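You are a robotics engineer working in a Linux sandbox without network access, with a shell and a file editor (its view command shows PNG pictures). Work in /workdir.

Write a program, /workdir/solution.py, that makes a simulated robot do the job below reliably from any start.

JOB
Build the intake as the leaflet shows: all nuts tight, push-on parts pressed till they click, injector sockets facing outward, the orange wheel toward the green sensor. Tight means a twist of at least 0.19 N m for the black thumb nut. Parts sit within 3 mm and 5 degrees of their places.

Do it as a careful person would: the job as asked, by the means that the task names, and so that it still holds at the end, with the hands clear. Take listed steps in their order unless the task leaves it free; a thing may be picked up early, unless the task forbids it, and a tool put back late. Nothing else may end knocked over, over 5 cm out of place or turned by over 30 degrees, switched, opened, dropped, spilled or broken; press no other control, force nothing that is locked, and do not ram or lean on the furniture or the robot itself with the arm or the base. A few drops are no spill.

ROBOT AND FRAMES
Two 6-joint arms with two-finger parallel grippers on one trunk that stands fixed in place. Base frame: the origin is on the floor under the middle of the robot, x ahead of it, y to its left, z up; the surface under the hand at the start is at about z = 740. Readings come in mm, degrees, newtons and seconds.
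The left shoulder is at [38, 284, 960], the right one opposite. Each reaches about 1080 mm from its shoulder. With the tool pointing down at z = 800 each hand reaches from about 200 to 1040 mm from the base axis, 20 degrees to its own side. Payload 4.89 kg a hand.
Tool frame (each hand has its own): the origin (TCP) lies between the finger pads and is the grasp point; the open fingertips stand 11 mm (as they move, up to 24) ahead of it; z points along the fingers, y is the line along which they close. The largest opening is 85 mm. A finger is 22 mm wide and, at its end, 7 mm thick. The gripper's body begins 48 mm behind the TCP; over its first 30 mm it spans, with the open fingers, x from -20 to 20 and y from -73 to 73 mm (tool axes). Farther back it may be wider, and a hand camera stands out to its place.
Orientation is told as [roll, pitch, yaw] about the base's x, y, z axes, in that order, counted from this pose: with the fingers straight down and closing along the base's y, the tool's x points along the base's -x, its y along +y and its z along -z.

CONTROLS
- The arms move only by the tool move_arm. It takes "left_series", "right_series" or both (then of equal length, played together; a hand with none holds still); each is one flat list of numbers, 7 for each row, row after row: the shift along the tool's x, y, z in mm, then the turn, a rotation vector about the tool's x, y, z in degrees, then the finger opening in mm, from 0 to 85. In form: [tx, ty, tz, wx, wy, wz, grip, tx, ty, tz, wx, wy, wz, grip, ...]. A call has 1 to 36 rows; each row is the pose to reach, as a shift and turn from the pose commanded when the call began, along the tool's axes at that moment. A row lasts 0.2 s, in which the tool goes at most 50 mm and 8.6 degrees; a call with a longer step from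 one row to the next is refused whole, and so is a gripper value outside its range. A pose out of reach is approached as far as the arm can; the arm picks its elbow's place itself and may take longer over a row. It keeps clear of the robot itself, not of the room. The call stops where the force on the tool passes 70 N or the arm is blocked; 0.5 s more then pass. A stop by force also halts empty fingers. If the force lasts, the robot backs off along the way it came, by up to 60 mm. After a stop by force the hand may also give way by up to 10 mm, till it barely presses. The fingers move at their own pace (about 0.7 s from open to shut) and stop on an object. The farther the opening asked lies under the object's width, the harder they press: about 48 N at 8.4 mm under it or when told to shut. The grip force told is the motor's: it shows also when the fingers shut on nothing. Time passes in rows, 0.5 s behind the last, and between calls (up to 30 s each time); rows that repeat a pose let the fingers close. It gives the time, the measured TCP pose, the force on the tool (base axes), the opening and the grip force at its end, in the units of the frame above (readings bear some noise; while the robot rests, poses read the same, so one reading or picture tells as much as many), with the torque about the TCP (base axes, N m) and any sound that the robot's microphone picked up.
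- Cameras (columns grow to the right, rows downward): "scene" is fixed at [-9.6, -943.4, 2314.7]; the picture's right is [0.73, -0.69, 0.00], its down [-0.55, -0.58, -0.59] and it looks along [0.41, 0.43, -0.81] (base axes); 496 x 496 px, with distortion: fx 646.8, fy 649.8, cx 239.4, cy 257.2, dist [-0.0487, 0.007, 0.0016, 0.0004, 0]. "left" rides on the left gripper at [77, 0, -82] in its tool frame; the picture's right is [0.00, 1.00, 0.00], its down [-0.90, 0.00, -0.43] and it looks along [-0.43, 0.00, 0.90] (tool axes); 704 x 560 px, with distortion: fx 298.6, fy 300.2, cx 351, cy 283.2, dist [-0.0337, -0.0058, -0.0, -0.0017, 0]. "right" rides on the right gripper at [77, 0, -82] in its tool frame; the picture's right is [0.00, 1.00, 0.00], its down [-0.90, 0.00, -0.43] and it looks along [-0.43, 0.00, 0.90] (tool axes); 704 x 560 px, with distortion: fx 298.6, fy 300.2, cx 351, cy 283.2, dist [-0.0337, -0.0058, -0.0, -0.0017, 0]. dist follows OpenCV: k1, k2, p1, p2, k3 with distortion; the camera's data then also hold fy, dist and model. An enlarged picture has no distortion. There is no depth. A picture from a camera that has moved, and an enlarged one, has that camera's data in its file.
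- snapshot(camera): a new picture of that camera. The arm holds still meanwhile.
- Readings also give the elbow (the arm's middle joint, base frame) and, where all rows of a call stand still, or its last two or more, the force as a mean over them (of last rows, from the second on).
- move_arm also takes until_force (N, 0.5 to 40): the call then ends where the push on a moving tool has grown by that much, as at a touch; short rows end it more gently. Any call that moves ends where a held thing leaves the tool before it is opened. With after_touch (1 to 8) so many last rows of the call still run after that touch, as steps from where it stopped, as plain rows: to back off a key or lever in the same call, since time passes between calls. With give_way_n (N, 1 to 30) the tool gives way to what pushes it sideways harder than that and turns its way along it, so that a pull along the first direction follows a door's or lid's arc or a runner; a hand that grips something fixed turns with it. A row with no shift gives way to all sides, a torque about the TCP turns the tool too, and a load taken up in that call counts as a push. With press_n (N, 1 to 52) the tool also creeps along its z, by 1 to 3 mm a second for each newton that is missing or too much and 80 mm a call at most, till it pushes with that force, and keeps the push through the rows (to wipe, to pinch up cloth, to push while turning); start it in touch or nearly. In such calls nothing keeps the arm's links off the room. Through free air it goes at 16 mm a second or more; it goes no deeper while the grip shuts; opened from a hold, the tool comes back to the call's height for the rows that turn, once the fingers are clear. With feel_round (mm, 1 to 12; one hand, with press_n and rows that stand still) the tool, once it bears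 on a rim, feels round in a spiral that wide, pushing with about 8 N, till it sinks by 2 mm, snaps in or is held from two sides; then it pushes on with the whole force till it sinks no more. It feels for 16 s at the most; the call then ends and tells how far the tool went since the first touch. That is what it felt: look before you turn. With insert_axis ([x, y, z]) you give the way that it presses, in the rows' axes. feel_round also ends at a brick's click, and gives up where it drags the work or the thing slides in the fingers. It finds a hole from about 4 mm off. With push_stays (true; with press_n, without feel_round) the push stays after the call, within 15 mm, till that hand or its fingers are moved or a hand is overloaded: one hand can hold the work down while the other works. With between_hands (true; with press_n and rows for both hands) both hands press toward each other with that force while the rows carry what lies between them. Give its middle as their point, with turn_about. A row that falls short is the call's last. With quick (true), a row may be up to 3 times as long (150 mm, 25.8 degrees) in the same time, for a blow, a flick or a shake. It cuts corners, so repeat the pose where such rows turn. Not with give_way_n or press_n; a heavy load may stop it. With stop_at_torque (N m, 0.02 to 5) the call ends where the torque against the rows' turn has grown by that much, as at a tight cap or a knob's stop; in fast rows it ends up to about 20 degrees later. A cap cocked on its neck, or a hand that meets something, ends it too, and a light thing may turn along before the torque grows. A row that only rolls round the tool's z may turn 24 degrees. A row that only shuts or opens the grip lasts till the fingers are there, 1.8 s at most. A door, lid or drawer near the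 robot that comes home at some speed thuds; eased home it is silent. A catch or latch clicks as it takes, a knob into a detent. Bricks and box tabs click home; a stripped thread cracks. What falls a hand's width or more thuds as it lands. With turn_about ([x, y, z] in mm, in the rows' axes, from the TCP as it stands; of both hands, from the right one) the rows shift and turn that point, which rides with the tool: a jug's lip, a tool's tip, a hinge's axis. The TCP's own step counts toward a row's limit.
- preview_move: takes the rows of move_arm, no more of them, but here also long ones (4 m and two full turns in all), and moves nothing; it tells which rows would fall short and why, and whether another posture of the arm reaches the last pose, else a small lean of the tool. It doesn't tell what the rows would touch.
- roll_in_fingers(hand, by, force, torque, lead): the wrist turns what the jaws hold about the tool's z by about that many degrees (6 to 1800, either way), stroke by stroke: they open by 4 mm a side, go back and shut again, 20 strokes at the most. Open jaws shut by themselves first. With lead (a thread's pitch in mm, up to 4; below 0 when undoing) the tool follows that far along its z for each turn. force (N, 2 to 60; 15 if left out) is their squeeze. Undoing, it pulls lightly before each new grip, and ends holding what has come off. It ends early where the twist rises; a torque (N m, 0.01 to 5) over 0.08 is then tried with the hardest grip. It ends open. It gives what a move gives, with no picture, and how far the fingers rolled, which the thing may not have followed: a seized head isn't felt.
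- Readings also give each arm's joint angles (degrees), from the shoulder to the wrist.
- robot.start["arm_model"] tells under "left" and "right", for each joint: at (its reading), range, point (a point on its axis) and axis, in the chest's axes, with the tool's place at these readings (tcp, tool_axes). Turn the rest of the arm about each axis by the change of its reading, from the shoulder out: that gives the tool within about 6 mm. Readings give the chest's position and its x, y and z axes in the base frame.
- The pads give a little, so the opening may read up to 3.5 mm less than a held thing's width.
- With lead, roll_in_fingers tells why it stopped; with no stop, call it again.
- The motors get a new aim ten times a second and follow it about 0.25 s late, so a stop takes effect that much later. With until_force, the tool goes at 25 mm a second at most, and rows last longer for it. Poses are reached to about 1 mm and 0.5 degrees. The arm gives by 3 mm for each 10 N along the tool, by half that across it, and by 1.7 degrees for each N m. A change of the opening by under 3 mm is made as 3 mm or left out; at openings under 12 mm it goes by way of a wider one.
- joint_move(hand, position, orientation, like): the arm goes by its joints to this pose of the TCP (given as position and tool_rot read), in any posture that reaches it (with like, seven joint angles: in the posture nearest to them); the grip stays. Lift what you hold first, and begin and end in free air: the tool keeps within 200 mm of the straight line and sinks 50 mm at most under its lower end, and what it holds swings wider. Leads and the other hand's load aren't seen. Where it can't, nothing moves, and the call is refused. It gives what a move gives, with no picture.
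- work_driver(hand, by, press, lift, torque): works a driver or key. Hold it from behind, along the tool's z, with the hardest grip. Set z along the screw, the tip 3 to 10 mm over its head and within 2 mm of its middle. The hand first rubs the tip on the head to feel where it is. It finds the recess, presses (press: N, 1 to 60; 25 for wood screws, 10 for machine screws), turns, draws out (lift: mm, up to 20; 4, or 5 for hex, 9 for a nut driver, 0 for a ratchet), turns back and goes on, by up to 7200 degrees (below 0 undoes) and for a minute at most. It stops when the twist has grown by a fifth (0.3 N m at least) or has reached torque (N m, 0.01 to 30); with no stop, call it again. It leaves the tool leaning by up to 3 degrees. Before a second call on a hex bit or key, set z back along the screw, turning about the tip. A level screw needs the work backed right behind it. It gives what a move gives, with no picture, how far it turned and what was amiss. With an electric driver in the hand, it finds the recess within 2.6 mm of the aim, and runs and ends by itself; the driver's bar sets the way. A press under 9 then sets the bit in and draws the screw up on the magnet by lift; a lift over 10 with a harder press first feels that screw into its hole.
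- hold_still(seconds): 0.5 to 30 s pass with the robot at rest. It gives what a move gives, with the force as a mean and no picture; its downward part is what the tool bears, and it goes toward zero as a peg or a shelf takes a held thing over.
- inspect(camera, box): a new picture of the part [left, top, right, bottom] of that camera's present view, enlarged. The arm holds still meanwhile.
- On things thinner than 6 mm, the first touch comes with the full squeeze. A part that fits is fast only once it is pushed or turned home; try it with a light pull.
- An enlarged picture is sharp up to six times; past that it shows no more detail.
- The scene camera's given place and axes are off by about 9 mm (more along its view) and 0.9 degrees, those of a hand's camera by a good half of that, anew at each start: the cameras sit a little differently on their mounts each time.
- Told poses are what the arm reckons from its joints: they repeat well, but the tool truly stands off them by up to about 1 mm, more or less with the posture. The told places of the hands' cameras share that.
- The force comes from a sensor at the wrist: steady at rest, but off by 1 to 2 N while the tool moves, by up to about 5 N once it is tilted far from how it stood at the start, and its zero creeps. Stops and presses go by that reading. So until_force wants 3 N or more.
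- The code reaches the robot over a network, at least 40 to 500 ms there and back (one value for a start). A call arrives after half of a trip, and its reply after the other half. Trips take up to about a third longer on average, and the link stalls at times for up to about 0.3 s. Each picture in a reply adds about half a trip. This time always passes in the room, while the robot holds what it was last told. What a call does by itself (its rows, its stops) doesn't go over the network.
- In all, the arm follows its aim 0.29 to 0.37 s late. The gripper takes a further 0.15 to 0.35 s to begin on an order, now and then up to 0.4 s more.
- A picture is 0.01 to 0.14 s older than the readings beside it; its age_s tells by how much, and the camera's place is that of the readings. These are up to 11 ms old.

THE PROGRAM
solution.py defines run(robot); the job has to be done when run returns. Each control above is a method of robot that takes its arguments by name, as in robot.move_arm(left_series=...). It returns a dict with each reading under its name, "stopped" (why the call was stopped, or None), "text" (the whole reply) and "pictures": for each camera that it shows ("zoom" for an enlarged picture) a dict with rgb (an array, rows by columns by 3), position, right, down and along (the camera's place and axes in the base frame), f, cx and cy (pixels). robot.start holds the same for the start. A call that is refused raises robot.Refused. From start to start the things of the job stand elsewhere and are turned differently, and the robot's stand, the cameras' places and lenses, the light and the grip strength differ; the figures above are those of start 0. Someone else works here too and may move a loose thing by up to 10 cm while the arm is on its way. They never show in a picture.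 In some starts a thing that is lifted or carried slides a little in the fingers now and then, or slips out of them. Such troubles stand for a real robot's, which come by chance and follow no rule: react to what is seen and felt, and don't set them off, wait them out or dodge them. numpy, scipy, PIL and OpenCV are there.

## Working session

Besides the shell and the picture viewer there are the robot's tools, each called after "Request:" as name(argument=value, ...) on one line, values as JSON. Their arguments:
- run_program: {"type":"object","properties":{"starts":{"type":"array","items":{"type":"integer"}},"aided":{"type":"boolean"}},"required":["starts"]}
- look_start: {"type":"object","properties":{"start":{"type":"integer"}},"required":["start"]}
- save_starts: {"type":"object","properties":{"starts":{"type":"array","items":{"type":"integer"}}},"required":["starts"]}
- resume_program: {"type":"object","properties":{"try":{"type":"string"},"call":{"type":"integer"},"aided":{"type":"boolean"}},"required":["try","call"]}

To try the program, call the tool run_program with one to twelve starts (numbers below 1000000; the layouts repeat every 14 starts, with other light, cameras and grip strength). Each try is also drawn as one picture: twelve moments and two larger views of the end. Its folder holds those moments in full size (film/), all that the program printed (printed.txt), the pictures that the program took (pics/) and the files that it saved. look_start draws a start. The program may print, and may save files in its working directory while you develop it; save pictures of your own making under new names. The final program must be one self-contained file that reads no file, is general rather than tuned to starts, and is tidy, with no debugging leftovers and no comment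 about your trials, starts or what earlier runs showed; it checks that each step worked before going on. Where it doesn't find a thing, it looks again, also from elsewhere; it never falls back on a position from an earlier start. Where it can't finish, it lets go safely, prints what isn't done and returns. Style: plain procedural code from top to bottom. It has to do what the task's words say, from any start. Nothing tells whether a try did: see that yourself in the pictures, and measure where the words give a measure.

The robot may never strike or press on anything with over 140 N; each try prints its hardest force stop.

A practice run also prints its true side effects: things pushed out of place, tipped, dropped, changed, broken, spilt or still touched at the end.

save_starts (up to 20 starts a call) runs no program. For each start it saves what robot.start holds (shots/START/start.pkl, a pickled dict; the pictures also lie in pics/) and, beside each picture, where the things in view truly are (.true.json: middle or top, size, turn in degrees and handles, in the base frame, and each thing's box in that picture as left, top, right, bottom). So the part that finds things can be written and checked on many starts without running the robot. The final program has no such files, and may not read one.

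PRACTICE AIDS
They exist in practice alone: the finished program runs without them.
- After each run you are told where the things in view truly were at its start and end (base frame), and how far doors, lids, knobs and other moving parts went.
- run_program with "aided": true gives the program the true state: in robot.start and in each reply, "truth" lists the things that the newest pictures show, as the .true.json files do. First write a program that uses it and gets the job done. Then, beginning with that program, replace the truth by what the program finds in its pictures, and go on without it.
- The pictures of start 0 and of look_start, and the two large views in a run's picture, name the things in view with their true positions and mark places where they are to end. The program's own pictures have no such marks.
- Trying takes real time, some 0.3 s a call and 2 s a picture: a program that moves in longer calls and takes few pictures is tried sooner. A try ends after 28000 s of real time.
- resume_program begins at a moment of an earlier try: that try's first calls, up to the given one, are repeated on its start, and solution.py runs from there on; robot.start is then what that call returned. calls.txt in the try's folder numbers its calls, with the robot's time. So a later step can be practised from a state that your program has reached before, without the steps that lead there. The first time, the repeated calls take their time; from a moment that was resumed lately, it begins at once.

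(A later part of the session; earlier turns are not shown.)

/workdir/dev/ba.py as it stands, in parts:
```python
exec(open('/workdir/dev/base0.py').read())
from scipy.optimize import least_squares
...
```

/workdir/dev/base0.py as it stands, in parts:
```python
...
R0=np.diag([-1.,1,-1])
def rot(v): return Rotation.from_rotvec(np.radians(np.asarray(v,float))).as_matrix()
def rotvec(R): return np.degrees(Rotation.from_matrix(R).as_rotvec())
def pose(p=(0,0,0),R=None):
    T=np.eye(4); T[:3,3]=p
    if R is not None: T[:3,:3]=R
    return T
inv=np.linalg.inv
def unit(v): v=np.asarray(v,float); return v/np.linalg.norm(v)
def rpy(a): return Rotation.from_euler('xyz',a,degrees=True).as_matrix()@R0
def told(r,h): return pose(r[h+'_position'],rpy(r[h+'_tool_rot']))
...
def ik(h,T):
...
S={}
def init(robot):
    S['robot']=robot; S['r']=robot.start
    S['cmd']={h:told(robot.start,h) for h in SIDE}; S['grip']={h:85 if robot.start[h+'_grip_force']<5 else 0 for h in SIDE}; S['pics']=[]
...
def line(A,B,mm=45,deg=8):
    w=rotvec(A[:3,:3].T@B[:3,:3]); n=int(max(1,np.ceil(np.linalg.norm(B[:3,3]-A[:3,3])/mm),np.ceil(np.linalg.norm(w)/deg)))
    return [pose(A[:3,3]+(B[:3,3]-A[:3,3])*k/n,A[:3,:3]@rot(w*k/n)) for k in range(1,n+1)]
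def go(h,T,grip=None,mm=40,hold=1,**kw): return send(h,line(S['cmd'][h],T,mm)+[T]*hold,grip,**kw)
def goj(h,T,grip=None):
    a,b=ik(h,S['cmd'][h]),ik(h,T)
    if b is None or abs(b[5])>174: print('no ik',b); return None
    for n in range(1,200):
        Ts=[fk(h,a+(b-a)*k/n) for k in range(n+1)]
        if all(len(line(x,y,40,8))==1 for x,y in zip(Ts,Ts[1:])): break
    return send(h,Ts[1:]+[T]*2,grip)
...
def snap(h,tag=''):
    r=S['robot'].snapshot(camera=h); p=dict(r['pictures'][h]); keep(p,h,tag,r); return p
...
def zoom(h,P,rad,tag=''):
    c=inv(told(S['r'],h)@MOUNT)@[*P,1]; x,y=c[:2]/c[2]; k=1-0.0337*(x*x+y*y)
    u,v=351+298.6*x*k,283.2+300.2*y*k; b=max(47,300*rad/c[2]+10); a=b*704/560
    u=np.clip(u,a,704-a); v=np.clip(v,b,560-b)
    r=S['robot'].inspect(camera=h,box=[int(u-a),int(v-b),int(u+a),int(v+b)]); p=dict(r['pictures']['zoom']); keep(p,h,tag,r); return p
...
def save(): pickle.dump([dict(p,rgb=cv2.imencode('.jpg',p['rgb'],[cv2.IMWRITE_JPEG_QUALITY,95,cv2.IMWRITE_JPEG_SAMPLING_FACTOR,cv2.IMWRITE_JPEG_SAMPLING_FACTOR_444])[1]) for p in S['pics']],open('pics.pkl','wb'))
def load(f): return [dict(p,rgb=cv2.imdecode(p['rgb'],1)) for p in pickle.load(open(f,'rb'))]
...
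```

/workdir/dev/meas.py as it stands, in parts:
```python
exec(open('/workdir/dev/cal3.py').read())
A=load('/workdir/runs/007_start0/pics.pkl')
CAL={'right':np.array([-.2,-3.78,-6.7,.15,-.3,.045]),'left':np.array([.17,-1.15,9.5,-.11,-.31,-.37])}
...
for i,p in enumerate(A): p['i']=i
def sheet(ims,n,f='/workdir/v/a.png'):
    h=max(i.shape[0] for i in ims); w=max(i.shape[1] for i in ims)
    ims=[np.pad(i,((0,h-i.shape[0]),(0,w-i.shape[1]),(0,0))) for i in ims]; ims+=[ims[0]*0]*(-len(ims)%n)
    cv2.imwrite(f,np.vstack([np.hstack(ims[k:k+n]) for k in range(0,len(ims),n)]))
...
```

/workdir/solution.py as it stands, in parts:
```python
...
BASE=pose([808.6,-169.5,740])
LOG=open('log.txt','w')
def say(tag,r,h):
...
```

Request:
run_program(starts=[0])

```text
start 0: the program ran to its end; ended at 242 s after 56 calls; force stops 0; side effects: none; picture: runs/010_start0/film.png
truly, at the start (base frame, mm): red fuel rail middle [731.0, 72.0, 754.0], turned 174.0 degrees; carbon plenum cover middle [572.0, -169.0, 769.0], turned -86.0 degrees; short silver trumpet middle [592.0, -531.0, 758.0], turned -136.0 degrees; long blue trumpet middle [890.0, -217.0, 767.0], turned 80.0 degrees; long blue trumpet middle [785.0, -599.0, 767.0], turned 171.0 degrees; short silver trumpet middle [729.0, -381.0, 758.0], turned 158.0 degrees; fuel injector middle [807.0, 349.0, 748.0], turned 69.0 degrees; fuel injector middle [626.0, 191.0, 748.0], turned -109.0 degrees; fuel injector middle [948.0, 189.0, 748.0], turned -108.0 degrees; fuel injector middle [665.0, -113.0, 750.0], turned 148.0 degrees; black thumb nut middle [535.0, 140.0, 747.0], turned -81.0 degrees; black thumb nut middle [723.0, 295.0, 747.0], turned -29.0 degrees; black thumb nut middle [795.0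, 252.0, 747.0], turned 17.0 degrees; black thumb nut middle [600.0, 318.0, 747.0], turned -80.0 degrees; grey pressure sensor middle [588.0, -404.0, 750.0], turned -29.0 degrees; green temperature sensor middle [736.0, -658.0, 749.0], turned 163.0 degrees
truly, at the end (base frame, mm): red fuel rail middle [731.0, 72.0, 754.0], turned 174.0 degrees; carbon plenum cover middle [572.0, -169.0, 769.0], turned -86.0 degrees; short silver trumpet middle [808.0, -267.0, 796.0], turned -133.0 degrees; long blue trumpet middle [890.0, -217.0, 767.0], turned 80.0 degrees; long blue trumpet middle [804.0, -202.0, 807.0], turned 165.0 degrees; short silver trumpet middle [729.0, -381.0, 758.0], turned 158.0 degrees; fuel injector middle [807.0, 349.0, 748.0], turned 69.0 degrees; fuel injector middle [626.0, 191.0, 748.0], turned -109.0 degrees; fuel injector middle [948.0, 189.0, 748.0], turned -108.0 degrees; fuel injector middle [665.0, -113.0, 750.0], turned 148.0 degrees; black thumb nut middle [535.0, 140.0, 747.0], turned -81.0 degrees; black thumb nut middle [723.0, 295.0, 747.0], turned -29.0 degrees; black thumb nut middle [795.0, 252.0, 747.0], turned 17.0 degrees; black thumb nut middle [702.0, -106.0, 834.0], turned 29.0 degrees; grey pressure sensor middle [588.0, -404.0, 750.0], turned -29.0 degrees; green temperature sensor middle [736.0, -658.0, 749.0], turned 163.0 degrees
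STOP stopped in row 11 (right hand): the force on the tool changed by as much as was asked; the commanded pose now lies on the row's line, as far along as the tool got
STOP stopped in row 6 (right hand): the force on the tool changed by as much as was asked; the commanded pose now lies on the row's line, as far along as the tool got
STOP stopped in row 8 (right hand): the force on the tool changed by as much as was asked; the commanded pose now lies on the row's line, as far along as the tool got
STOP stopped in row 5 (right hand): it sank and bears again, or is held from two sides; the commanded pose is now the measured one
STOP stopped in row 7 (left hand): the force on the tool changed by as much as was asked; the commanded pose now lies on the row's line, as far along as the tool got
```

```bash
cd /workdir; cut -c1-700 runs/010_start0/log.txt; cat > dev/show.py <<'E'
exec(open('/workdir/dev/base0.py').read())
import sys
A=load(sys.argv[1]+'/pics.pkl'); idx=[int(a) for a in sys.argv[2:]] or range(len(A)); ims=[]
for i in idx:
    im=cv2.resize((255*(A[i]['rgb'][:560,:,::-1]/255.)**.7).astype('u1'),(440,350),interpolation=cv2.INTER_AREA); cv2.putText(im,'%d %s'%(i,A[i]['tag']),(5,20),0,.6,(0,0,255),2); ims.append(im)
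n=min(4,len(ims)); ims+=[ims[0]*0]*(-len(ims)%n); cv2.imwrite('/workdir/v/a.png',np.vstack([np.hstack(ims[k:k+n]) for k in range(0,len(ims),n)]))
E
python dev/show.py runs/010_start0
```

```text
grip 11.4 [591.7, -531.0, 784.2] [0.0, 0.0, 0.0] F [0.0, -0.8, -0.4] M [0.11, 0.02, 0.0] w 48.4 47.2 {}
lift 13.3 [591.5, -530.9, 904.0] [0.0, 0.0, 0.0] F [0.3, -0.6, -1.0] M [0.09, 0.06, -0.02] w 48.4 47.7 {}
target 13.3 [ 808.6 -265.5  822.5] [0.0, 0.0, 0.0] F [0.3, -0.6, -1.0] M [0.09, 0.06, -0.02] w 48.4 47.7 {}
hover 18.4 [808.7, -265.3, 837.0] [0.0, 0.0, 0.0] F [0.2, -0.8, -0.7] M [0.1, 0.04, -0.01] w 48.4 47.8 {}
push5 21.3 [808.7, -265.8, 821.9] [-0.1, 0.1, 0.0] F [0.1, -1.2, 0.4] M [0.14, 0.01, 0.0] w 48.4 47.6 {'stopped': "stopped in row 11 (right hand): the force on the tool changed by as much as was asked; the commanded pose now lies on the row's line, as far along as the tool got", 'stopped in row 11 (right hand)': "the force on the tool changed by as much as was asked; the commanded pose now lies on the row's line, as far along as the tool got"}
clock: 21.3
left_position: [449.9, 499.7, 1049.8]
left_tool_rot: [0.0, 0.0, 0.0]
left_contact_force: [-0.1, 0.1, 0.1]
left_moment: [0.0, -0.02, 0.01]
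left_gripper_width: 85.0
left_grip_force: 0.0
left_joint angles: [-31.2, -14.9, 0.0, 116.5, 101.6, 90.0, -31.2]
left_elbow: [-30.0, 357.1, 1370.9]
right_position: [808.7, -265.8, 821.9]
right_tool_rot: [-0.1, 0.1, 0.0]
right_contact_force: [0.1, -1.2, 0.4]
right_moment: [0.14, 0.01, 0.0]
right_gripper_width: 48.4
right_grip_force: 47.6
right_joint angles: [1.6, 46.6, 0.0, 72.1, 118.6, 90.0, 1.6]
right_elbow: [368.0, -404.9, 1251.8]
right joints allow a turn about the tool's z of: [170.0, -170.0]
chest position: [-0.1, 0.1, 960.0]
chest axes: [[1.0, 0.0, 0.0], [0.0, 1.0, 0.0], [0.0, 0.0, 1.0]]
stopped in row 11 (right hand): the force on the tool changed by as much as was asked; the commanded pose now lies on the row's line, as far along as the tool got
push15 23.0 [808.8, -265.9, 821.9] [0.0, 0.0, 0.0] F [-0.2, -0.8, 0.6] M [0.13, 0.04, 0.01] w 48.4 47.0 {'stopped': "stopped in row 6 (right hand): the force on the tool changed by as much as was asked; the commanded pose now lies on the row's line, as far along as the tool got", 'stopped in row 6 (right hand)': "the force on the tool changed by as much as was asked; the commanded pose now lies on the row's line, as far along as the tool got"}
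clock: 23.0
left_position: [449.9, 499.7, 1049.8]
left_tool_rot: [0.0, 0.0, 0.0]
left_contact_force: [-0.1, 0.0, 0.2]
left_moment: [-0.01, -0.02, 0.01]
left_gripper_width: 85.0
left_grip_force: 0.1
left_joint angles: [-31.2, -14.9, 0.0, 116.5, 101.6, 90.0, -31.2]
left_elbow: [-30.0, 357.1, 1370.9]
right_position: [808.8, -265.9, 821.9]
right_tool_rot: [0.0, 0.0, 0.0]
right_contact_force: [-0.2, -0.8, 0.6]
right_moment: [0.13, 0.04, 0.01]
right_gripper_width: 48.4
right_grip_force: 47.0
right_joint angles: [1.6, 46.6, 0.0, 72.1, 118.6, 90.0, 1.6]
right_elbow: [368.0, -404.9, 1251.8]
right joints allow a turn about the tool's z of: [170.0, -170.0]
chest position: [-0.1, 0.1, 960.0]
chest axes: [[1.0, 0.0, 0.0], [0.0, 1.0, 0.0], [0.0, 0.0, 1.0]]
stopped in row 6 (right hand): the force on the tool changed by as much as was asked; the commanded pose now lies on the row's line, as far along as the tool got
push35 25.7 [809.8, -265.9, 817.0] [-0.3, -0.6, -0.2] F [-4.0, -0.8, 28.9] M [-0.11, 0.12, -0.1] w 48.0 47.4 {}
clock: 25.7
left_position: [448.8, 500.0, 1050.3]
left_tool_rot: [0.0, -0.1, 0.0]
left_contact_force: [-0.2, 0.0, 0.4]
left_moment: [0.0, -0.04, 0.01]
left_gripper_width: 85.0
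left_grip_force: 0.0
left_joint angles: [-31.2, -14.9, 0.0, 116.5, 101.6, 90.0, -31.2]
left_elbow: [-30.0, 357.1, 1370.9]
right_position: [809.8, -265.9, 817.0]
right_tool_rot: [-0.3, -0.6, -0.2]
right_contact_force: [-4.0, -0.8, 28.9]
right_moment: [-0.11, 0.12, -0.1]
right_gripper_width: 48.0
right_grip_force: 47.4
right_joint angles: [1.6, 47.0, 0.0, 72.4, 119.9, 90.3, 1.9]
right_elbow: [370.9, -404.0, 1249.9]
right joints allow a turn about the tool's z of: [170.0, -170.0]
chest position: [-0.9, 0.2, 960.1]
chest axes: [[1.0, 0.0, 0.0009], [0.0, 1.0, -0.0002], [-0.0009, 0.0002, 1.0]]
still 26.8 [809.8, -265.9, 817.0] [-0.4, -0.5, -0.2] F [-3.7, -0.8, 28.6] M [-0.13, 0.08, -0.09] w 48.0 46.9 {}
grip 41.6 [784.6, -598.0, 781.5] [0.2, 0.4, 0.4] F [0.3, 0.0, -0.3] M [0.01, 0.05, 0.0] w 48.4 47.3 {}
lift 43.4 [785.6, -598.8, 901.4] [0.3, 0.4, 0.4] F [0.1, -0.1, -0.5] M [0.01, 0.01, -0.01] w 48.4 47.4 {}
target 43.4 [ 811.1 -201.5  836.5] [0.3, 0.4, 0.4] F [0.1, -0.1, -0.5] M [0.01, 0.01, -0.01] w 48.4 47.4 {}
hover 48.6 [810.2, -201.6, 836.7] [0.4, 0.7, 0.3] F [0.1, -0.5, -0.1] M [0.07, 0.01, -0.01] w 48.4 48.0 {}
push5 50.8 [809.8, -201.3, 827.5] [0.4, 0.7, 0.3] F [0.2, 0.2, 1.0] M [0.01, 0.08, 0.0] w 48.8 47.5 {'stopped': "stopped in row 8 (right hand): the force on the tool changed by as much as was asked; the commanded pose now lies on the row's line, as far along as the tool got", 'stopped in row 8 (right hand)': "the force on the tool changed by as much as was asked; the commanded pose now lies on the row's line, as far along as the tool got"}
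feel 58.5 [801.2, -202.4, 811.3] [0.8, -7.4, 0.4] F [-2.6, -0.2, 5.5] M [0.09, 0.1, -0.01] w 47.2 42.9 {'stopped': 'stopped in row 5 (right hand): it sank and bears again, or is held from two sides; the commanded pose is now the measured one', 'the right tool went since the first touch': [-8.7, -1.0, -16.0], 'stopped in row 5 (right hand)': 'it sank and bears again, or is held from two sides; the commanded pose is now the measured one'}
clock: 58.5
left_position: [449.5, 499.9, 1050.0]
left_tool_rot: [0.0, 0.0, 0.0]
left_contact_force: [0.0, 0.1, 0.2]
left_mean force: [-0.01, 0.0, -0.18]
left_moment: [-0.02, 0.0, 0.0]
left_gripper_width: 85.0
left_grip_force: 0.1
left_joint angles: [-31.2, -14.9, 0.0, 116.5, 101.6, 90.0, -31.2]
left_elbow: [-30.0, 357.1, 1370.9]
right_position: [801.2, -202.4, 811.3]
right_tool_rot: [0.8, -7.4, 0.4]
right_contact_force: [-2.6, -0.2, 5.5]
right_mean force: [-2.69, -0.99, 17.14]
right_moment: [0.09, 0.1, -0.01]
right_gripper_width: 47.2
right_grip_force: 42.9
right_joint angles: [6.3, 45.8, 0.0, 78.1, 131.3, 89.9, 5.9]
right_elbow: [362.0, -379.0, 1256.0]
right joints allow a turn about the tool's z of: [170.0, -180.0]
the right tool went since the first touch: [-8.7, -1.0, -16.0]
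chest position: [-0.2, 0.1, 960.1]
chest axes: [[1.0, 0.0001, 0.0003], [-0.0001, 1.0, -0.0001], [-0.0003, 0.0001, 1.0]]
stopped in row 5 (right hand): it sank and bears again, or is held from two sides; the commanded pose is now the measured one
grip 76.6 [600.9, 317.5, 767.4] [0.0, 0.0, 0.1] F [0.3, 0.0, 0.4] M [-0.01, 0.04, 0.01] w 22.6 47.3 {}
lift 78.5 [600.3, 317.4, 886.9] [0.0, 0.0, 0.1] F [0.2, -0.1, -0.4] M [0.01, 0.02, -0.02] w 22.6 47.6 {}
target 78.5 [ 702.6 -105.5  859.6] [0.0, 0.0, 0.1] F [0.2, -0.1, -0.4] M [0.01, 0.02, -0.02] w 22.6 47.6 {}
hover 84.3 [702.4, -105.7, 867.5] [0.0, 0.0, 0.1] F [0.0, -0.4, -0.2] M [0.06, 0.0, 0.0] w 22.6 47.9 {}
push5 86.5 [702.5, -105.9, 859.6] [-0.1, 0.0, 0.1] F [-0.2, -0.2, 0.5] M [-0.02, -0.06, 0.0] w 22.6 47.3 {'stopped': "stopped in row 7 (left hand): the force on the tool changed by as much as was asked; the commanded pose now lies on the row's line, as far along as the tool got", 'stopped in row 7 (left hand)': "the force on the tool changed by as much as was asked; the commanded pose now lies on the row's line, as far along as the tool got"}
roll 150.5 [702.7, -105.8, 858.1] [0.3, -0.4, 179.9] F [0.0, 0.2, 0.0] M [-0.04, 0.03, 0.0] w 34.3 0.0 {'fingers rolled': 1080.0, 'strokes': 7}
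clock: 150.5
left_position: [702.7, -105.8, 858.1]
left_tool_rot: [0.3, -0.4, 179.9]
left_contact_force: [0.0, 0.2, 0.0]
left_mean force: [0.0, 0.08, -0.2]
left_moment: [-0.04, 0.03, 0.0]
left_gripper_width: 34.3
left_grip_force: 0.0
left_joint angles: [29.9, 53.9, 0.0, 52.3, 106.1, 89.6, -150.2]
left_elbow: [353.9, 242.8, 1210.1]
right_position: [500.5, -500.2, 1049.3]
right_tool_rot: [0.2, 0.0, 0.2]
right_contact_force: [-0.3, -0.5, -1.0]
right_mean force: [-0.4, -0.44, -0.69]
right_moment: [0.07, -0.05, -0.01]
right_gripper_width: 62.4
right_grip_force: 0.0
right_joint angles: [-27.8, -7.4, 0.0, 110.7, 103.3, 89.8, -28.0]
right_elbow: [15.1, -388.0, 1380.9]
chest position: [-0.0, -0.0, 960.1]
chest axes: [[1.0, 0.0, 0.0], [0.0, 1.0, 0.0], [0.0, 0.0, 1.0]]
fingers rolled: 1080.0
strokes: 7
roll 212.3 [702.3, -106.1, 855.5] [-0.2, -0.1, 180.0] F [0.0, -0.1, 0.1] M [0.02, 0.01, 0.0] w 33.9 0.0 {'fingers rolled': 900.0, 'strokes': 6}
clock: 212.3
left_position: [702.3, -106.1, 855.5]
left_tool_rot: [-0.2, -0.1, 180.0]
left_contact_force: [0.0, -0.1, 0.1]
left_mean force: [-0.08, -0.2, -0.1]
left_moment: [0.02, 0.01, 0.0]
left_gripper_width: 33.9
left_grip_force: 0.0
left_joint angles: [30.1, 54.1, 0.0, 52.3, 106.3, 90.1, -150.0]
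left_elbow: [354.9, 240.9, 1209.1]
right_position: [500.5, -500.2, 1049.3]
right_tool_rot: [0.2, 0.0, 0.2]
right_contact_force: [0.4, -0.8, -0.5]
right_mean force: [0.49, -0.72, -0.65]
right_moment: [0.13, 0.06, -0.01]
right_gripper_width: 62.4
right_grip_force: 0.0
right_joint angles: [-27.8, -7.4, 0.0, 110.7, 103.3, 89.8, -28.0]
right_elbow: [15.1, -388.0, 1380.9]
chest position: [-0.0, -0.0, 960.1]
chest axes: [[1.0, 0.0, 0.0], [0.0, 1.0, 0.0], [0.0, 0.0, 1.0]]
fingers rolled: 900.0
strokes: 6
roll 236.5 [702.3, -105.5, 855.4] [-0.4, 0.5, -100.0] F [-0.2, -0.1, 0.1] M [0.03, -0.01, 0.01] w 33.9 0.0 {'stopped': 'the twist at the wrist rose to the torque asked for', 'fingers rolled': 88.0, 'strokes': 3}
clock: 236.5
left_position: [702.3, -105.5, 855.4]
left_tool_rot: [-0.4, 0.5, -100.0]
left_contact_force: [-0.2, -0.1, 0.1]
left_mean force: [-0.02, -0.24, 0.08]
left_moment: [0.03, -0.01, 0.01]
left_gripper_width: 33.9
left_grip_force: 0.0
left_joint angles: [30.1, 54.3, 0.0, 51.9, 105.7, 90.3, -70.0]
left_elbow: [354.9, 241.0, 1208.0]
right_position: [500.5, -500.2, 1049.3]
right_tool_rot: [0.2, 0.0, 0.2]
right_contact_force: [0.2, -0.3, -0.8]
right_mean force: [0.53, -0.64, -0.53]
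right_moment: [0.05, 0.01, -0.01]
right_gripper_width: 62.4
right_grip_force: 0.2
right_joint angles: [-27.8, -7.4, 0.0, 110.7, 103.3, 89.8, -28.0]
right_elbow: [15.1, -388.0, 1380.9]
chest position: [-0.0, -0.0, 960.1]
chest axes: [[1.0, 0.0, 0.0], [0.0, 1.0, 0.0], [0.0, 0.0, 1.0]]
fingers rolled: 88.0
strokes: 3
stopped: the twist at the wrist rose to the torque asked for
```

View /workdir/v/a.png

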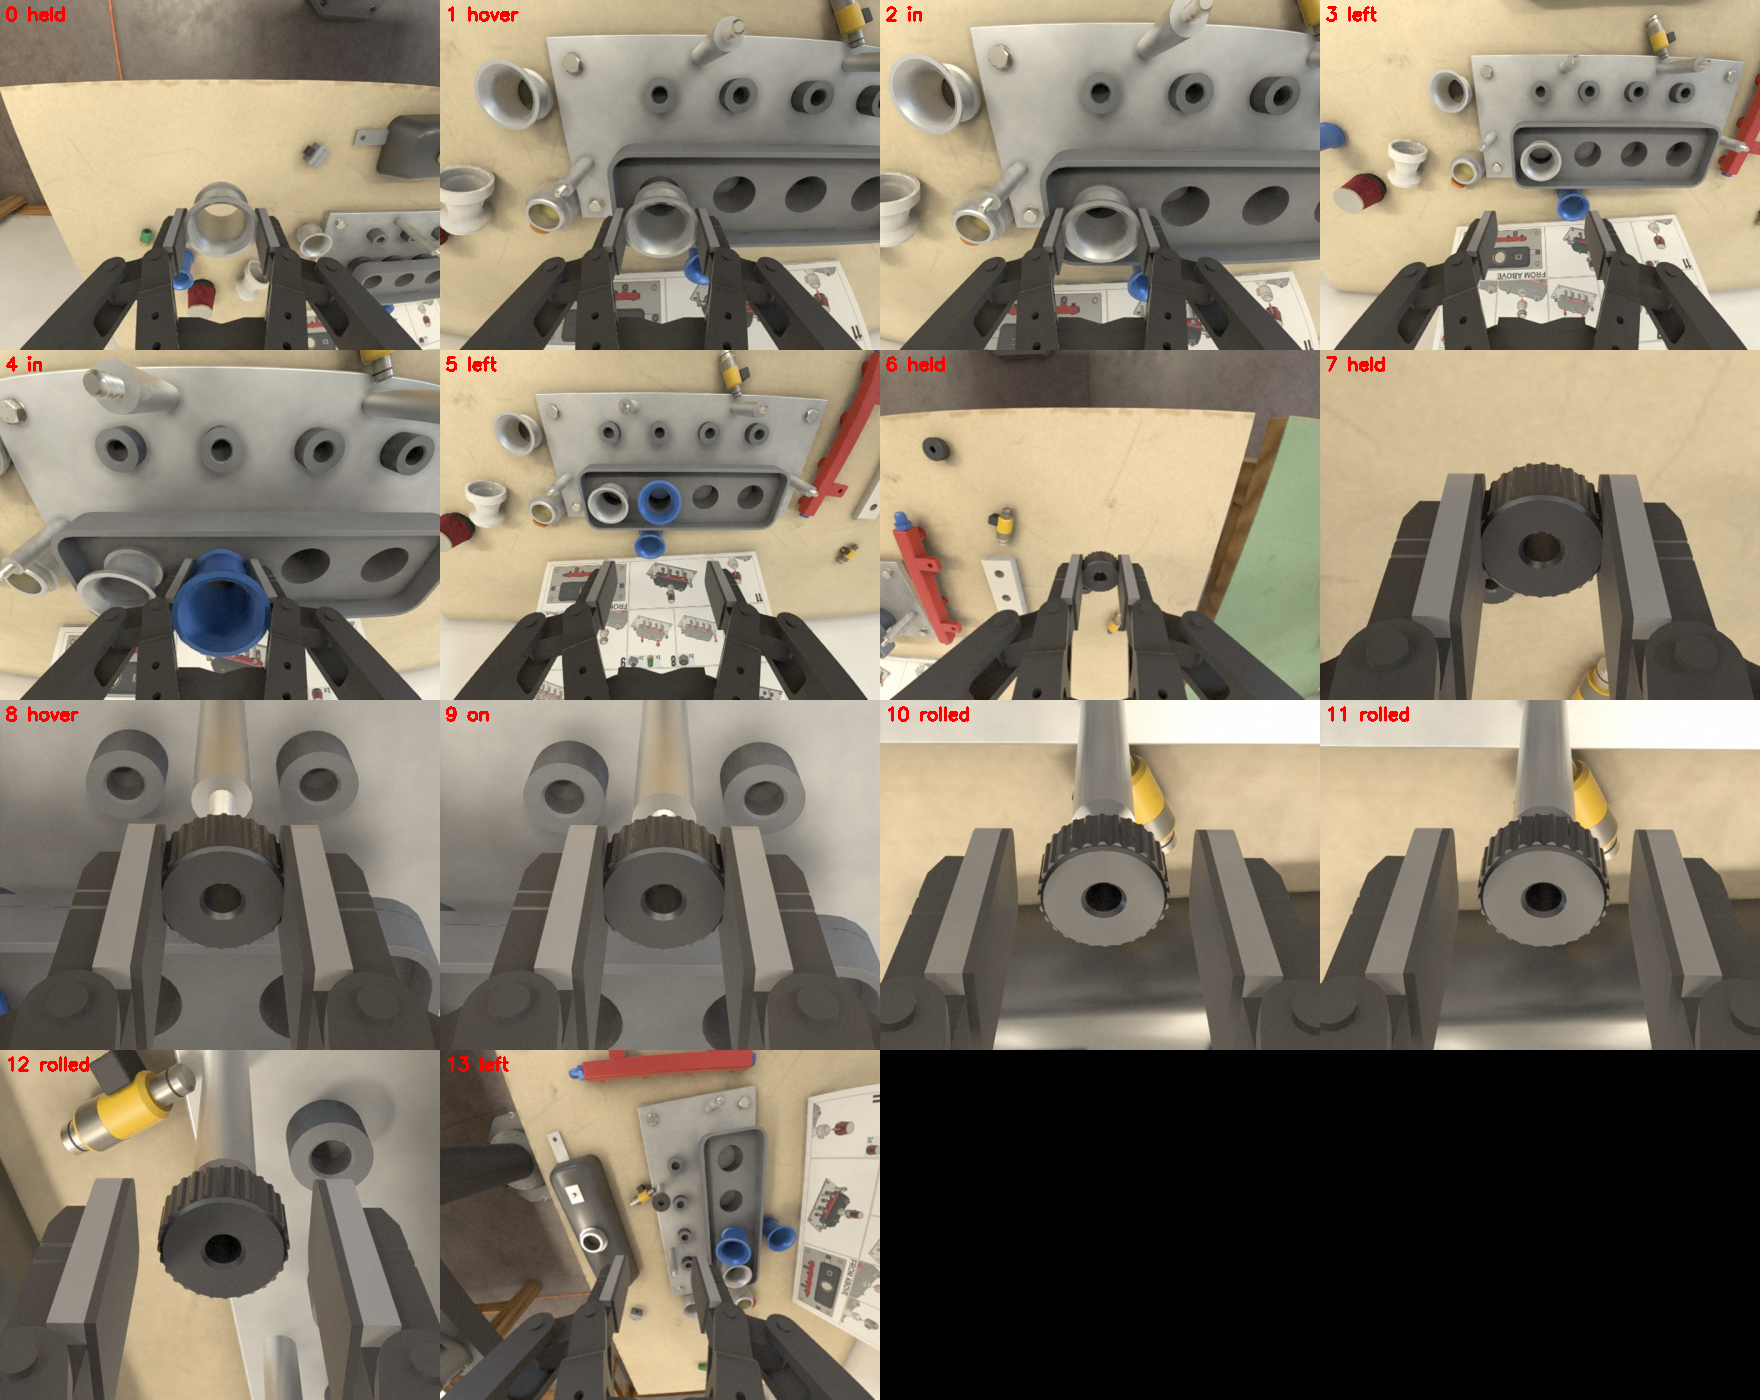

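```bash
cd /workdir
cat > dev/p0.py <<'E'
X,Y,Z=np.eye(3)
BASE=pose([808.6,-169.5,740])
LOG=open('log.txt','w')
def say(tag,r,h):
    extra={k:(v[:60] if isinstance(v,str) else v) for k,v in r.items() if not k.startswith(('left_','right_','chest','left j','right j','stopped in')) and k not in('text','clock','truth','pictures') and v is not None}
    print(tag,r['clock'],r[h+'_position'],r[h+'_tool_rot'],'F',r[h+'_contact_force'],'M',r[h+'_moment'],'w',r[h+'_gripper_width'],r[h+'_grip_force'],extra or '',file=LOG,flush=True)
def note(*a): print(*a,file=LOG,flush=True)
def sh(T,v): return pose(T[:3,3]+v,T[:3,:3])
def down(p,yaw=0): return pose(p,rpy([0,0,yaw]))
def sync(h): S['cmd'][h]=told(S['r'],h)
def send(h,Ts,grip=None,**kw):
    if grip is not None: S['grip'][h]=grip
    for i in range(0,len(Ts),36):
        C=inv(S['cmd'][h]); rows=[]
        for T in Ts[i:i+36]:
            D=C@T; rows+=[*D[:3,3],*rotvec(D[:3,:3]),S['grip'][h]]
        r=S['robot'].move_arm(**{h+'_series':[float(x) for x in rows]},**kw); S['r']=r
        S['cmd'][h]=told(r,h) if r['stopped'] else T
        if r['stopped']: break
    return r
def exact(h,T,n=2):
    e=[]
    for k in range(n+1):
        D=inv(told(S['r'],h))@T; e.append(np.round([*D[:3,3],*rotvec(D[:3,:3])],1).tolist())
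        if k<n: sync(h); go(h,T)
    note('exact',e); S['cmd'][h]=T
def grip(h,w,n=6): return send(h,[S['cmd'][h]]*n,w)
def pick(h,T,w,shut=0,up=120):
    A=T@pose([0,0,-70]); goj(h,sh(A,60*Z),w); go(h,A); go(h,T@pose([0,0,-20])); go(h,T,mm=10,hold=2); exact(h,T,1); r=grip(h,shut); say('grip',r,h); r=go(h,sh(T,up*Z),mm=25); say('lift',r,h)
def hover(h,T,up=100,gap=15): note('target',T[:3,3].round(1)); goj(h,sh(T,up*Z)); r=go(h,sh(T,gap*Z),mm=25,hold=2); exact(h,sh(T,gap*Z))
def push(h,mm,f,step=2,**kw):
    T=S['cmd'][h]; r=send(h,line(T,sh(T,-mm*Z),step),until_force=f,**kw); say('push%d'%f,r,h); return r
def steps(h,n,mm=2,lim=50):
    T=S['cmd'][h]
    for k in range(n):
        r=go(h,sh(S['cmd'][h],-mm*Z),hold=1); say('step',r,h)
        if r[h+'_contact_force'][2]>lim or r['stopped']: break
    r=go(h,sh(S['cmd'][h],(S['r'][h+'_contact_force'][2]*.42)*Z),mm=5); say('ease',r,h)
def leave(h,w,up=100): grip(h,w); T=S['cmd'][h]; go(h,T@pose([0,0,-50]),mm=20); sync(h); go(h,sh(S['cmd'][h],up*Z))
def orth(T): u,_,v=np.linalg.svd(T[:3,:3]); return pose(T[:3,3],u@v)
def lyingpick(P,zp,tilt,ahead=16):
    a=unit(P[:3,2]*[1,1,0]); z=-Z*np.cos(np.radians(tilt))-a*np.sin(np.radians(tilt)); c=P[:3,3]+P[:3,2]*zp; y=np.cross(Z,a)
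    return [pose(c-ahead*z,np.column_stack([np.cross(s*y,z),s*y,z])) for s in (1,-1)]
def okk(h,T):
    q=ik(h,T); return q is not None and abs(q[5])<165 and -60<q[3]<265 and 15<q[4]<165 and q[2]>12
E
cat > dev/p2.py <<'E'
INJ=orth(np.array([[0.317, 0.041, -0.947, 653.611], [0.941, 0.113, 0.32, 188.273], [0.12, -0.993, -0.003, 748.6],[0,0,0,1]]))
def run(robot):
    init(robot); L,R='left','right'
    goj(R,down([500,-400,1050]),40)
    T=lyingpick(INJ,9,0)[1]; GL=inv(INJ)@T; GR=pose([0,0,47],R0)
    pick(L,T,34); zoom(L,(S['cmd'][L]@[0,0,16,1])[:3],45,'held')
    for roll in (90,-90,60,-60,120,-120,30,-30):
        P=pose([600,0,950],rot(X*60)@rot(Z*roll))
        if okk(L,P@GL) and okk(R,P@GR): break
    note('roll',roll,ik(L,P@GL),ik(R,P@GR))
    goj(L,P@GL); exact(L,P@GL); goj(R,P@GR@pose([0,0,-80]),34); zoom(R,P[:3,3],60,'take'); go(R,P@GR,mm=15); exact(R,P@GR); zoom(R,P[:3,3],60,'take'); zoom(L,P[:3,3],60,'give')
    r=grip(R,0); say('take',r,R); say('take',r,L); grip(L,40); go(L,P@GL@pose([0,0,-80])); zoom(R,P[:3,3],60,'took'); goj(L,down([500,400,1050]))
    T=BASE@pose([-78,32,16])@GR; hover(R,T); zoom(R,T[:3,3]-30*Z,45,'hover'); push(R,25,5); steps(R,10); leave(R,34); zoom(R,T[:3,3]-30*Z,45,'left'); goj(R,down([500,-400,1050]))
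    P=pose([738.3,57.6,740],rot(Z*-96.1)); G=pose([0,0,34],R0@rot(Z*90))
    pick(L,P@G,45); snap(L,'rail')
    T=BASE@pose([-78,0,60])@G; note(ik(L,T)); hover(L,T,gap=20); snap(L,'hover'); push(L,30,5); steps(L,10); snap(L,'in'); leave(L,40); snap(L,'left'); goj(L,down([500,400,1050]))
    P=pose([572.6,-168.3,740],rot(Z*3.6)); G=pose([0,0,70],R0)
    pick(R,P@G,66,up=180); snap(R,'cover'); T=BASE@pose([0,0,62])@G; hover(R,T,gap=20); snap(R,'hover'); push(R,30,5); steps(R,4); leave(R,60); snap(R,'left')
    save()
E
cat dev/base0.py dev/p0.py dev/p2.py > solution.py; python - <<'E'
exec(open('/workdir/solution.py').read().replace("open('log.txt','w')","None"))
for k,T in enumerate(lyingpick(INJ,9,0)):
  GL=inv(INJ)@T; GR=pose([0,0,47],R0); print(k,ik('left',T).round(),T[:3,0].round(2))
  for roll in (90,-90,60,-60,120,-120,30,-30):
        P=pose([600,0,950],rot(X*60)@rot(Z*roll)); print(roll,okk('left',P@GL),okk('right',P@GR),ik('left',P@GL).round(),ik('right',P@GR).round(),(P@GL)[:3,2].round(2))
P=pose([738.3,57.6,740],rot(Z*-96.1))
for s in (90,-90):
  G=pose([0,0,34],R0@rot(Z*s)); print(ik('left',P@G),ik('left',BASE@pose([-78,0,60])@G),ik('left',BASE@pose([-78,0,160])@G))
E
```

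```text
0 [  9.  37. 102. 139.  90. 170.] [ 0.95 -0.32  0.  ]Traceback (most recent call last):
  File "<stdin>", line 5, in <module>
AttributeError: 'NoneType' object has no attribute 'round'
```

```bash
cd /workdir; python - <<'E'
exec(open('/workdir/solution.py').read().replace("open('log.txt','w')","None"))
f=lambda q: None if q is None else q.round()
for k,T in enumerate(lyingpick(INJ,9,0)):
  GL=inv(INJ)@T; GR=pose([0,0,47],R0); print(k,ik('left',T).round(),T[:3,0].round(2))
  for roll in range(-180,180,45):
        P=pose([600,0,950],rot(X*60)@rot(Z*roll)); print(roll,okk('left',P@GL),okk('right',P@GR),f(ik('left',P@GL)),f(ik('right',P@GR)),(P@GL)[:3,2].round(2))
P=pose([738.3,57.6,740],rot(Z*-96.1))
for s in (90,-90):
  G=pose([0,0,34],R0@rot(Z*s)); print(f(ik('left',P@G)),f(ik('left',BASE@pose([-78,0,60])@G)),f(ik('left',BASE@pose([-78,0,160])@G)))
E
```

```text
0 [  9.  37. 102. 139.  90. 170.] [ 0.95 -0.32  0.  ]
-180 True False [ 17.  21. 102. 140.  64. -67.] [   4.   23.  110.  140.   30. -173.] [ 0.12 -0.5  -0.86]
-135 True True [ 30.  28. 119. 204.  97. -49.] [  4.  23. 110. 140.  30. 142.] [ 0.79 -0.31 -0.53]
-90 True True [ 43.  58.  97. 254. 136. -66.] [  4.  23. 110. 140.  30.  97.] [0.99 0.06 0.11]
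-45 False True [  42.   86.   42.  292.  135. -115.] [  4.  23. 110. 140.  30.  52.] [0.62 0.39 0.68]
0 False True None [  4.  23. 110. 140.  30.   7.] [-0.12  0.49  0.86]
45 False True None [  4.  23. 110. 140.  30. -38.] [-0.79  0.31  0.54]
90 False True None [  4.  23. 110. 140.  30. -83.] [-0.99 -0.06 -0.1 ]
135 True True [ 15.  44.  58.  65.  57. -96.] [   4.   23.  110.  140.   30. -128.] [-0.62 -0.4  -0.68]
1 [  9.  37. 102. 139.  90. -10.] [-0.95  0.32 -0.  ]
-180 True False [ 17.  21. 102. 140.  64. 113.] [   4.   23.  110.  140.   30. -173.] [ 0.12 -0.5  -0.86]
-135 True True [ 30.  28. 119. 204.  97. 131.] [  4.  23. 110. 140.  30. 142.] [ 0.79 -0.31 -0.53]
-90 True True [ 43.  58.  97. 254. 136. 114.] [  4.  23. 110. 140.  30.  97.] [0.99 0.06 0.11]
-45 False True [ 42.  86.  42. 292. 135.  65.] [  4.  23. 110. 140.  30.  52.] [0.62 0.39 0.68]
0 False True None [  4.  23. 110. 140.  30.   7.] [-0.12  0.49  0.86]
45 False True None [  4.  23. 110. 140.  30. -38.] [-0.79  0.31  0.54]
90 False True None [  4.  23. 110. 140.  30. -83.] [-0.99 -0.06 -0.1 ]
135 True True [15. 44. 58. 65. 57. 84.] [   4.   23.  110.  140.   30. -128.] [-0.62 -0.4  -0.68]
[  18.   51.   72.  123.   90. -168.] [ 33.  68.  29.  97.  90. -57.] [ 33.  68.  13.  81.  90. -57.]
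[ 18.  51.  72. 123.  90.  12.] [ 33.  68.  29.  97.  90. 123.] [ 33.  68.  13.  81.  90. 123.]
```

```bash
cd /workdir; sed -i 's/lyingpick(INJ,9,0)\[1\]/lyingpick(INJ,9,0)[0]/; s/for roll in (90,-90,60,-60,120,-120,30,-30)/for roll in (-135,)/; s/R0@rot(Z\*90))$/R0@rot(Z*-90))/' dev/p2.py; cat dev/base0.py dev/p0.py dev/p2.py > solution.py; grep -c "Z\*-90" dev/p2.py
```

```text
1
```

Request:
run_program(starts=[0])

```text
start 0: the program crashed; ended at 122 s after 76 calls; force stops 0; side effects: none; picture: runs/011_start0/film.png
truly, at the start (base frame, mm): red fuel rail middle [731.0, 72.0, 754.0], turned 174.0 degrees; carbon plenum cover middle [572.0, -169.0, 769.0], turned -86.0 degrees; short silver trumpet middle [592.0, -531.0, 758.0], turned -136.0 degrees; long blue trumpet middle [890.0, -217.0, 767.0], turned 80.0 degrees; long blue trumpet middle [785.0, -599.0, 767.0], turned 171.0 degrees; short silver trumpet middle [729.0, -381.0, 758.0], turned 158.0 degrees; fuel injector middle [807.0, 349.0, 748.0], turned 69.0 degrees; fuel injector middle [626.0, 191.0, 748.0], turned -109.0 degrees; fuel injector middle [948.0, 189.0, 748.0], turned -108.0 degrees; fuel injector middle [665.0, -113.0, 750.0], turned 148.0 degrees; black thumb nut middle [535.0, 140.0, 747.0], turned -81.0 degrees; black thumb nut middle [723.0, 295.0, 747.0], turned -29.0 degrees; black thumb nut middle [795.0, 252.0, 747.0], turned 17.0 degrees; black thumb nut middle [600.0, 318.0, 747.0], turned -80.0 degrees; grey pressure sensor middle [588.0, -404.0, 750.0], turned -29.0 degrees; green temperature sensor middle [736.0, -658.0, 749.0], turned 163.0 degrees
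truly, at the end (base frame, mm): red fuel rail middle [716.0, -178.0, 814.0], turned -90.0 degrees; carbon plenum cover middle [572.0, -169.0, 769.0], turned -86.0 degrees; short silver trumpet middle [592.0, -531.0, 758.0], turned -136.0 degrees; long blue trumpet middle [890.0, -217.0, 767.0], turned 80.0 degrees; long blue trumpet middle [785.0, -599.0, 767.0], turned 171.0 degrees; short silver trumpet middle [729.0, -381.0, 758.0], turned 158.0 degrees; fuel injector middle [807.0, 349.0, 748.0], turned 69.0 degrees; fuel injector middle [724.0, -138.0, 783.0], turned -90.0 degrees; fuel injector middle [948.0, 189.0, 748.0], turned -108.0 degrees; fuel injector middle [665.0, -113.0, 750.0], turned 148.0 degrees; black thumb nut middle [535.0, 140.0, 747.0], turned -81.0 degrees; black thumb nut middle [723.0, 295.0, 747.0], turned -29.0 degrees; black thumb nut middle [795.0, 252.0, 747.0], turned 17.0 degrees; black thumb nut middle [600.0, 318.0, 747.0], turned -80.0 degrees; grey pressure sensor middle [588.0, -404.0, 750.0], turned -29.0 degrees; green temperature sensor middle [736.0, -658.0, 749.0], turned 163.0 degrees
Traceback (most recent call last):
  File "solution.py", line 136, in run
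    T=BASE@pose([-78,0,60])@G; note(ik(L,T)); hover(L,T,gap=20); snap(L,'hover'); push(L,30,5); steps(L,10); snap(L,'in'); leave(L,40); snap(L,'left'); goj(L,down([500,400,1050]))
                                                                                                                                                        ~~~^^^^^^^^^^^^^^^^^^^^^^^^
  File "solution.py", line 56, in goj
    Ts=[fk(h,a+(b-a)*k/n) for k in range(n+1)]
                ~^~
TypeError: unsupported operand type(s) for -: 'float' and 'NoneType'
```

```bash
cd /workdir; ls runs/011_start0; cut -c1-220 runs/011_start0/log.txt
```

```text
calls.txt
film
film.png
log.txt
pics
printed.txt
solution.py
exact [[-0.4, 0.2, 0.3, 0.0, 0.2, 0.1], [0.0, 0.4, -0.7, 0.3, -0.2, 0.1]]
grip 14.8 [644.7, 191.0, 764.4] [0.2, 0.2, 161.4] F [0.0, 0.3, -0.1] M [-0.04, 0.02, 0.0] w 16.8 47.7 
lift 16.7 [644.4, 191.0, 884.9] [0.2, 0.2, 161.4] F [-0.1, 0.0, -1.0] M [-0.01, -0.04, -0.01] w 16.8 47.9 
roll -135 [ 29.81433808  27.72127849 119.22874589 204.47405277  96.97070513
 -49.23112552] [  3.75391605  22.83607052 110.3866637  139.69241897  30.2122422
 142.47587763]
exact [[-0.3, 0.5, 0.8, 0.2, 0.4, 0.1], [0.4, 0.3, -0.0, -0.2, -0.0, -0.1], [-0.2, -0.5, -0.5, -0.2, -0.0, -0.1]]
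exact [[0.2, -0.1, -0.0, -0.1, 0.2, -0.0], [0.4, 0.1, -0.0, 0.2, -0.1, -0.3], [-0.5, -0.3, -0.7, -0.3, -0.2, 0.3]]
take 38.7 [600.5, -40.0, 973.4] [-51.0, 38.1, -153.5] F [4.0, -2.3, -0.7] M [0.37, 0.23, 0.38] w 16.8 48.1 
take 38.7 [588.1, -2.6, 962.9] [51.8, -30.0, -90.1] F [-0.9, -1.3, 2.5] M [0.21, 0.27, 0.28] w 16.8 48.2 
target [ 730.6 -137.5  803. ]
exact [[1.1, -1.0, 0.3, 0.1, 0.2, 0.3], [0.0, 0.2, 0.4, 0.1, 0.2, -0.2], [-0.1, 0.1, 0.2, -0.2, -0.2, -0.2]]
push5 57.6 [730.2, -137.7, 809.7] [-0.2, 0.2, -0.2] F [-0.4, -0.8, 0.6] M [0.11, 0.1, 0.0] w 16.8 48.3 {'stopped': 'stopped in row 7 (right hand): the force on the tool changed'}
step 58.7 [730.4, -137.6, 809.8] [-0.4, 0.3, -0.2] F [-3.1, -2.7, 4.9] M [-0.01, 0.17, -0.01] w 16.8 47.6 
step 59.8 [730.4, -137.5, 809.8] [-0.4, 0.3, -0.2] F [-4.4, -3.4, 8.7] M [0.0, 0.21, -0.01] w 16.8 47.9 
step 60.9 [730.1, -137.5, 809.4] [-0.5, 0.4, -0.2] F [-6.0, -4.0, 12.3] M [0.01, 0.29, 0.0] w 16.8 48.1 
step 62.0 [729.9, -137.5, 802.8] [-0.4, 0.3, -0.2] F [-2.7, -3.2, 2.3] M [0.02, 0.16, -0.01] w 16.8 47.9 
step 63.0 [729.9, -137.5, 802.7] [-0.4, 0.3, -0.2] F [-3.5, -3.0, 6.3] M [-0.04, 0.23, -0.01] w 16.8 47.9 
step 64.1 [729.9, -137.5, 802.7] [-0.4, 0.3, -0.2] F [-5.0, -3.6, 10.5] M [-0.02, 0.2, -0.02] w 16.8 48.2 
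step 65.2 [729.9, -137.5, 802.7] [-0.4, 0.3, -0.2] F [-6.3, -4.0, 14.7] M [-0.03, 0.23, -0.01] w 16.8 48.1 
step 66.3 [729.9, -137.5, 802.6] [-0.5, 0.3, -0.2] F [-7.4, -4.7, 18.7] M [-0.02, 0.27, -0.01] w 16.8 47.6 
step 67.4 [729.9, -137.5, 802.6] [-0.5, 0.3, -0.2] F [-8.5, -4.8, 22.7] M [-0.05, 0.3, -0.01] w 16.8 47.8 
step 68.5 [729.9, -137.5, 802.5] [-0.5, 0.3, -0.2] F [-9.2, -5.3, 27.4] M [-0.05, 0.4, -0.01] w 16.8 47.9 
ease 70.0 [730.0, -137.5, 802.7] [-0.4, 0.3, -0.2] F [-3.5, -3.4, 4.9] M [0.03, 0.11, -0.01] w 16.8 47.5 
exact [[1.7, -1.5, 1.1, -0.1, 0.3, 0.4], [0.3, 0.4, 0.2, 0.3, -0.1, -0.1]]
grip 90.8 [738.7, 57.2, 774.3] [0.2, 0.0, -6.2] F [-0.1, 0.1, -0.3] M [-0.02, -0.08, -0.01] w 19.9 47.8 
lift 92.7 [738.3, 57.2, 894.6] [0.2, 0.1, -6.2] F [-0.1, 0.1, -2.1] M [-0.03, -0.03, -0.02] w 19.9 48.0 
[ 32.68607458  67.74567761  28.83960494  96.58528255  90.
 122.68607458]
target [ 730.6 -169.5  834. ]
exact [[-0.6, -0.6, -0.9, 0.2, 0.1, 0.0], [-0.1, -0.2, -0.0, 0.2, 0.1, 0.0], [0.1, -0.1, 0.1, -0.5, 0.2, -0.0]]
push5 103.3 [730.6, -169.5, 840.4] [-0.5, -0.1, 90.0] F [-0.2, 0.2, -0.9] M [-0.03, 0.01, 0.0] w 19.9 47.8 {'stopped': 'stopped in row 10 (left hand): the force on the tool changed'}
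step 104.4 [730.6, -169.5, 840.1] [-0.4, 0.0, 89.9] F [0.2, 0.3, 1.5] M [0.02, 0.12, 0.0] w 19.9 48.0 
step 105.5 [730.5, -169.6, 840.0] [-0.5, -0.2, 89.9] F [-0.1, -0.3, 5.9] M [0.29, 0.08, 0.0] w 19.9 47.2 
step 106.6 [730.5, -169.6, 839.9] [-0.6, -0.3, 89.9] F [-1.1, -0.5, 10.5] M [0.5, 0.02, 0.03] w 19.9 48.3 
step 107.7 [730.5, -169.7, 839.9] [-0.6, -0.4, 90.0] F [-1.2, 0.2, 13.0] M [0.48, 0.03, 0.0] w 19.9 47.3 
step 108.8 [730.7, -169.5, 839.9] [-0.6, -0.3, 90.0] F [-0.9, -0.4, 14.9] M [0.44, 0.09, -0.03] w 19.9 47.2 
step 109.8 [730.7, -169.5, 839.9] [-0.6, -0.2, 90.0] F [-3.1, 4.3, 20.0] M [-0.08, 0.3, 0.05] w 19.9 47.9 
step 110.9 [730.7, -169.5, 839.8] [-0.7, -0.1, 90.0] F [-3.3, 2.5, 22.3] M [0.14, 0.19, -0.01] w 19.9 48.1 
step 112.0 [730.7, -169.5, 839.8] [-0.7, -0.1, 90.0] F [-3.9, 2.9, 25.5] M [0.11, 0.23, 0.0] w 19.9 47.6 
step 113.1 [730.7, -169.5, 839.8] [-0.7, -0.1, 90.0] F [-4.2, 3.5, 29.2] M [0.14, 0.28, 0.02] w 19.9 48.1 
step 114.2 [730.7, -169.5, 839.7] [-0.6, -0.1, 90.0] F [-4.6, 4.0, 32.3] M [0.13, 0.33, -0.01] w 19.9 48.1 
ease 115.7 [730.7, -169.4, 839.8] [-0.7, -0.3, 90.0] F [-2.0, 2.4, 10.6] M [-0.33, 0.17, 0.17] w 19.9 47.1 
```

```bash
cd /workdir; cat > dev/showp.py <<'E'
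import sys,glob,cv2,numpy as np
F=sorted(f for f in glob.glob(sys.argv[1]+'/pics/*.png')+glob.glob(sys.argv[1]+'/pics/*.jpg')); idx=[int(a) for a in sys.argv[2:]] or range(len(F)); ims=[]
for i in idx:
    im=cv2.resize((255*(cv2.imread(F[i])/255.)**.7).astype('u1'),(400,320),interpolation=cv2.INTER_AREA); cv2.putText(im,'%d %s'%(i,F[i].split('/')[-1]),(5,20),0,.6,(0,0,255),2); ims.append(im)
n=min(4,len(ims)); ims+=[ims[0]*0]*(-len(ims)%n); cv2.imwrite('/workdir/v/a.png',np.vstack([np.hstack(ims[k:k+n]) for k in range(0,len(ims),n)]))
E
python dev/showp.py runs/011_start0; ls runs/011_start0/pics | head -40 | tr '\n' ' '; sed -n 38,46p runs/011_start0/calls.txt | cut -c1-250; tail -8 runs/011_start0/calls.txt | cut -c1-200
```

```text
000_left.json 000_left.png 000_right.json 000_right.png 000_scene.json 000_scene.png 011_zoom.json 011_zoom.png 018_zoom.json 018_zoom.png 022_zoom.json 022_zoom.png 023_zoom.json 023_zoom.png 028_zoom.json 028_zoom.png 036_zoom.json 036_zoom.png 056_zoom.json 056_zoom.png 067_left.json 067_left.png 073_left.json 073_left.png 089_left.json 089_left.png 093_left.json 093_left.png 38 66.3 s move_arm
39 67.4 s move_arm
40 68.5 s move_arm
41 70.0 s move_arm
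42 72.9 s move_arm
43 74.4 s move_arm
44 75.8 s move_arm
45 75.9 s inspect
46 79.3 s move_arm
69 113.1 s move_arm
70 114.2 s move_arm
71 115.7 s move_arm
72 115.8 s snapshot
73 119.0 s move_arm
74 120.4 s move_arm
75 121.7 s move_arm
76 121.8 s snapshot
```

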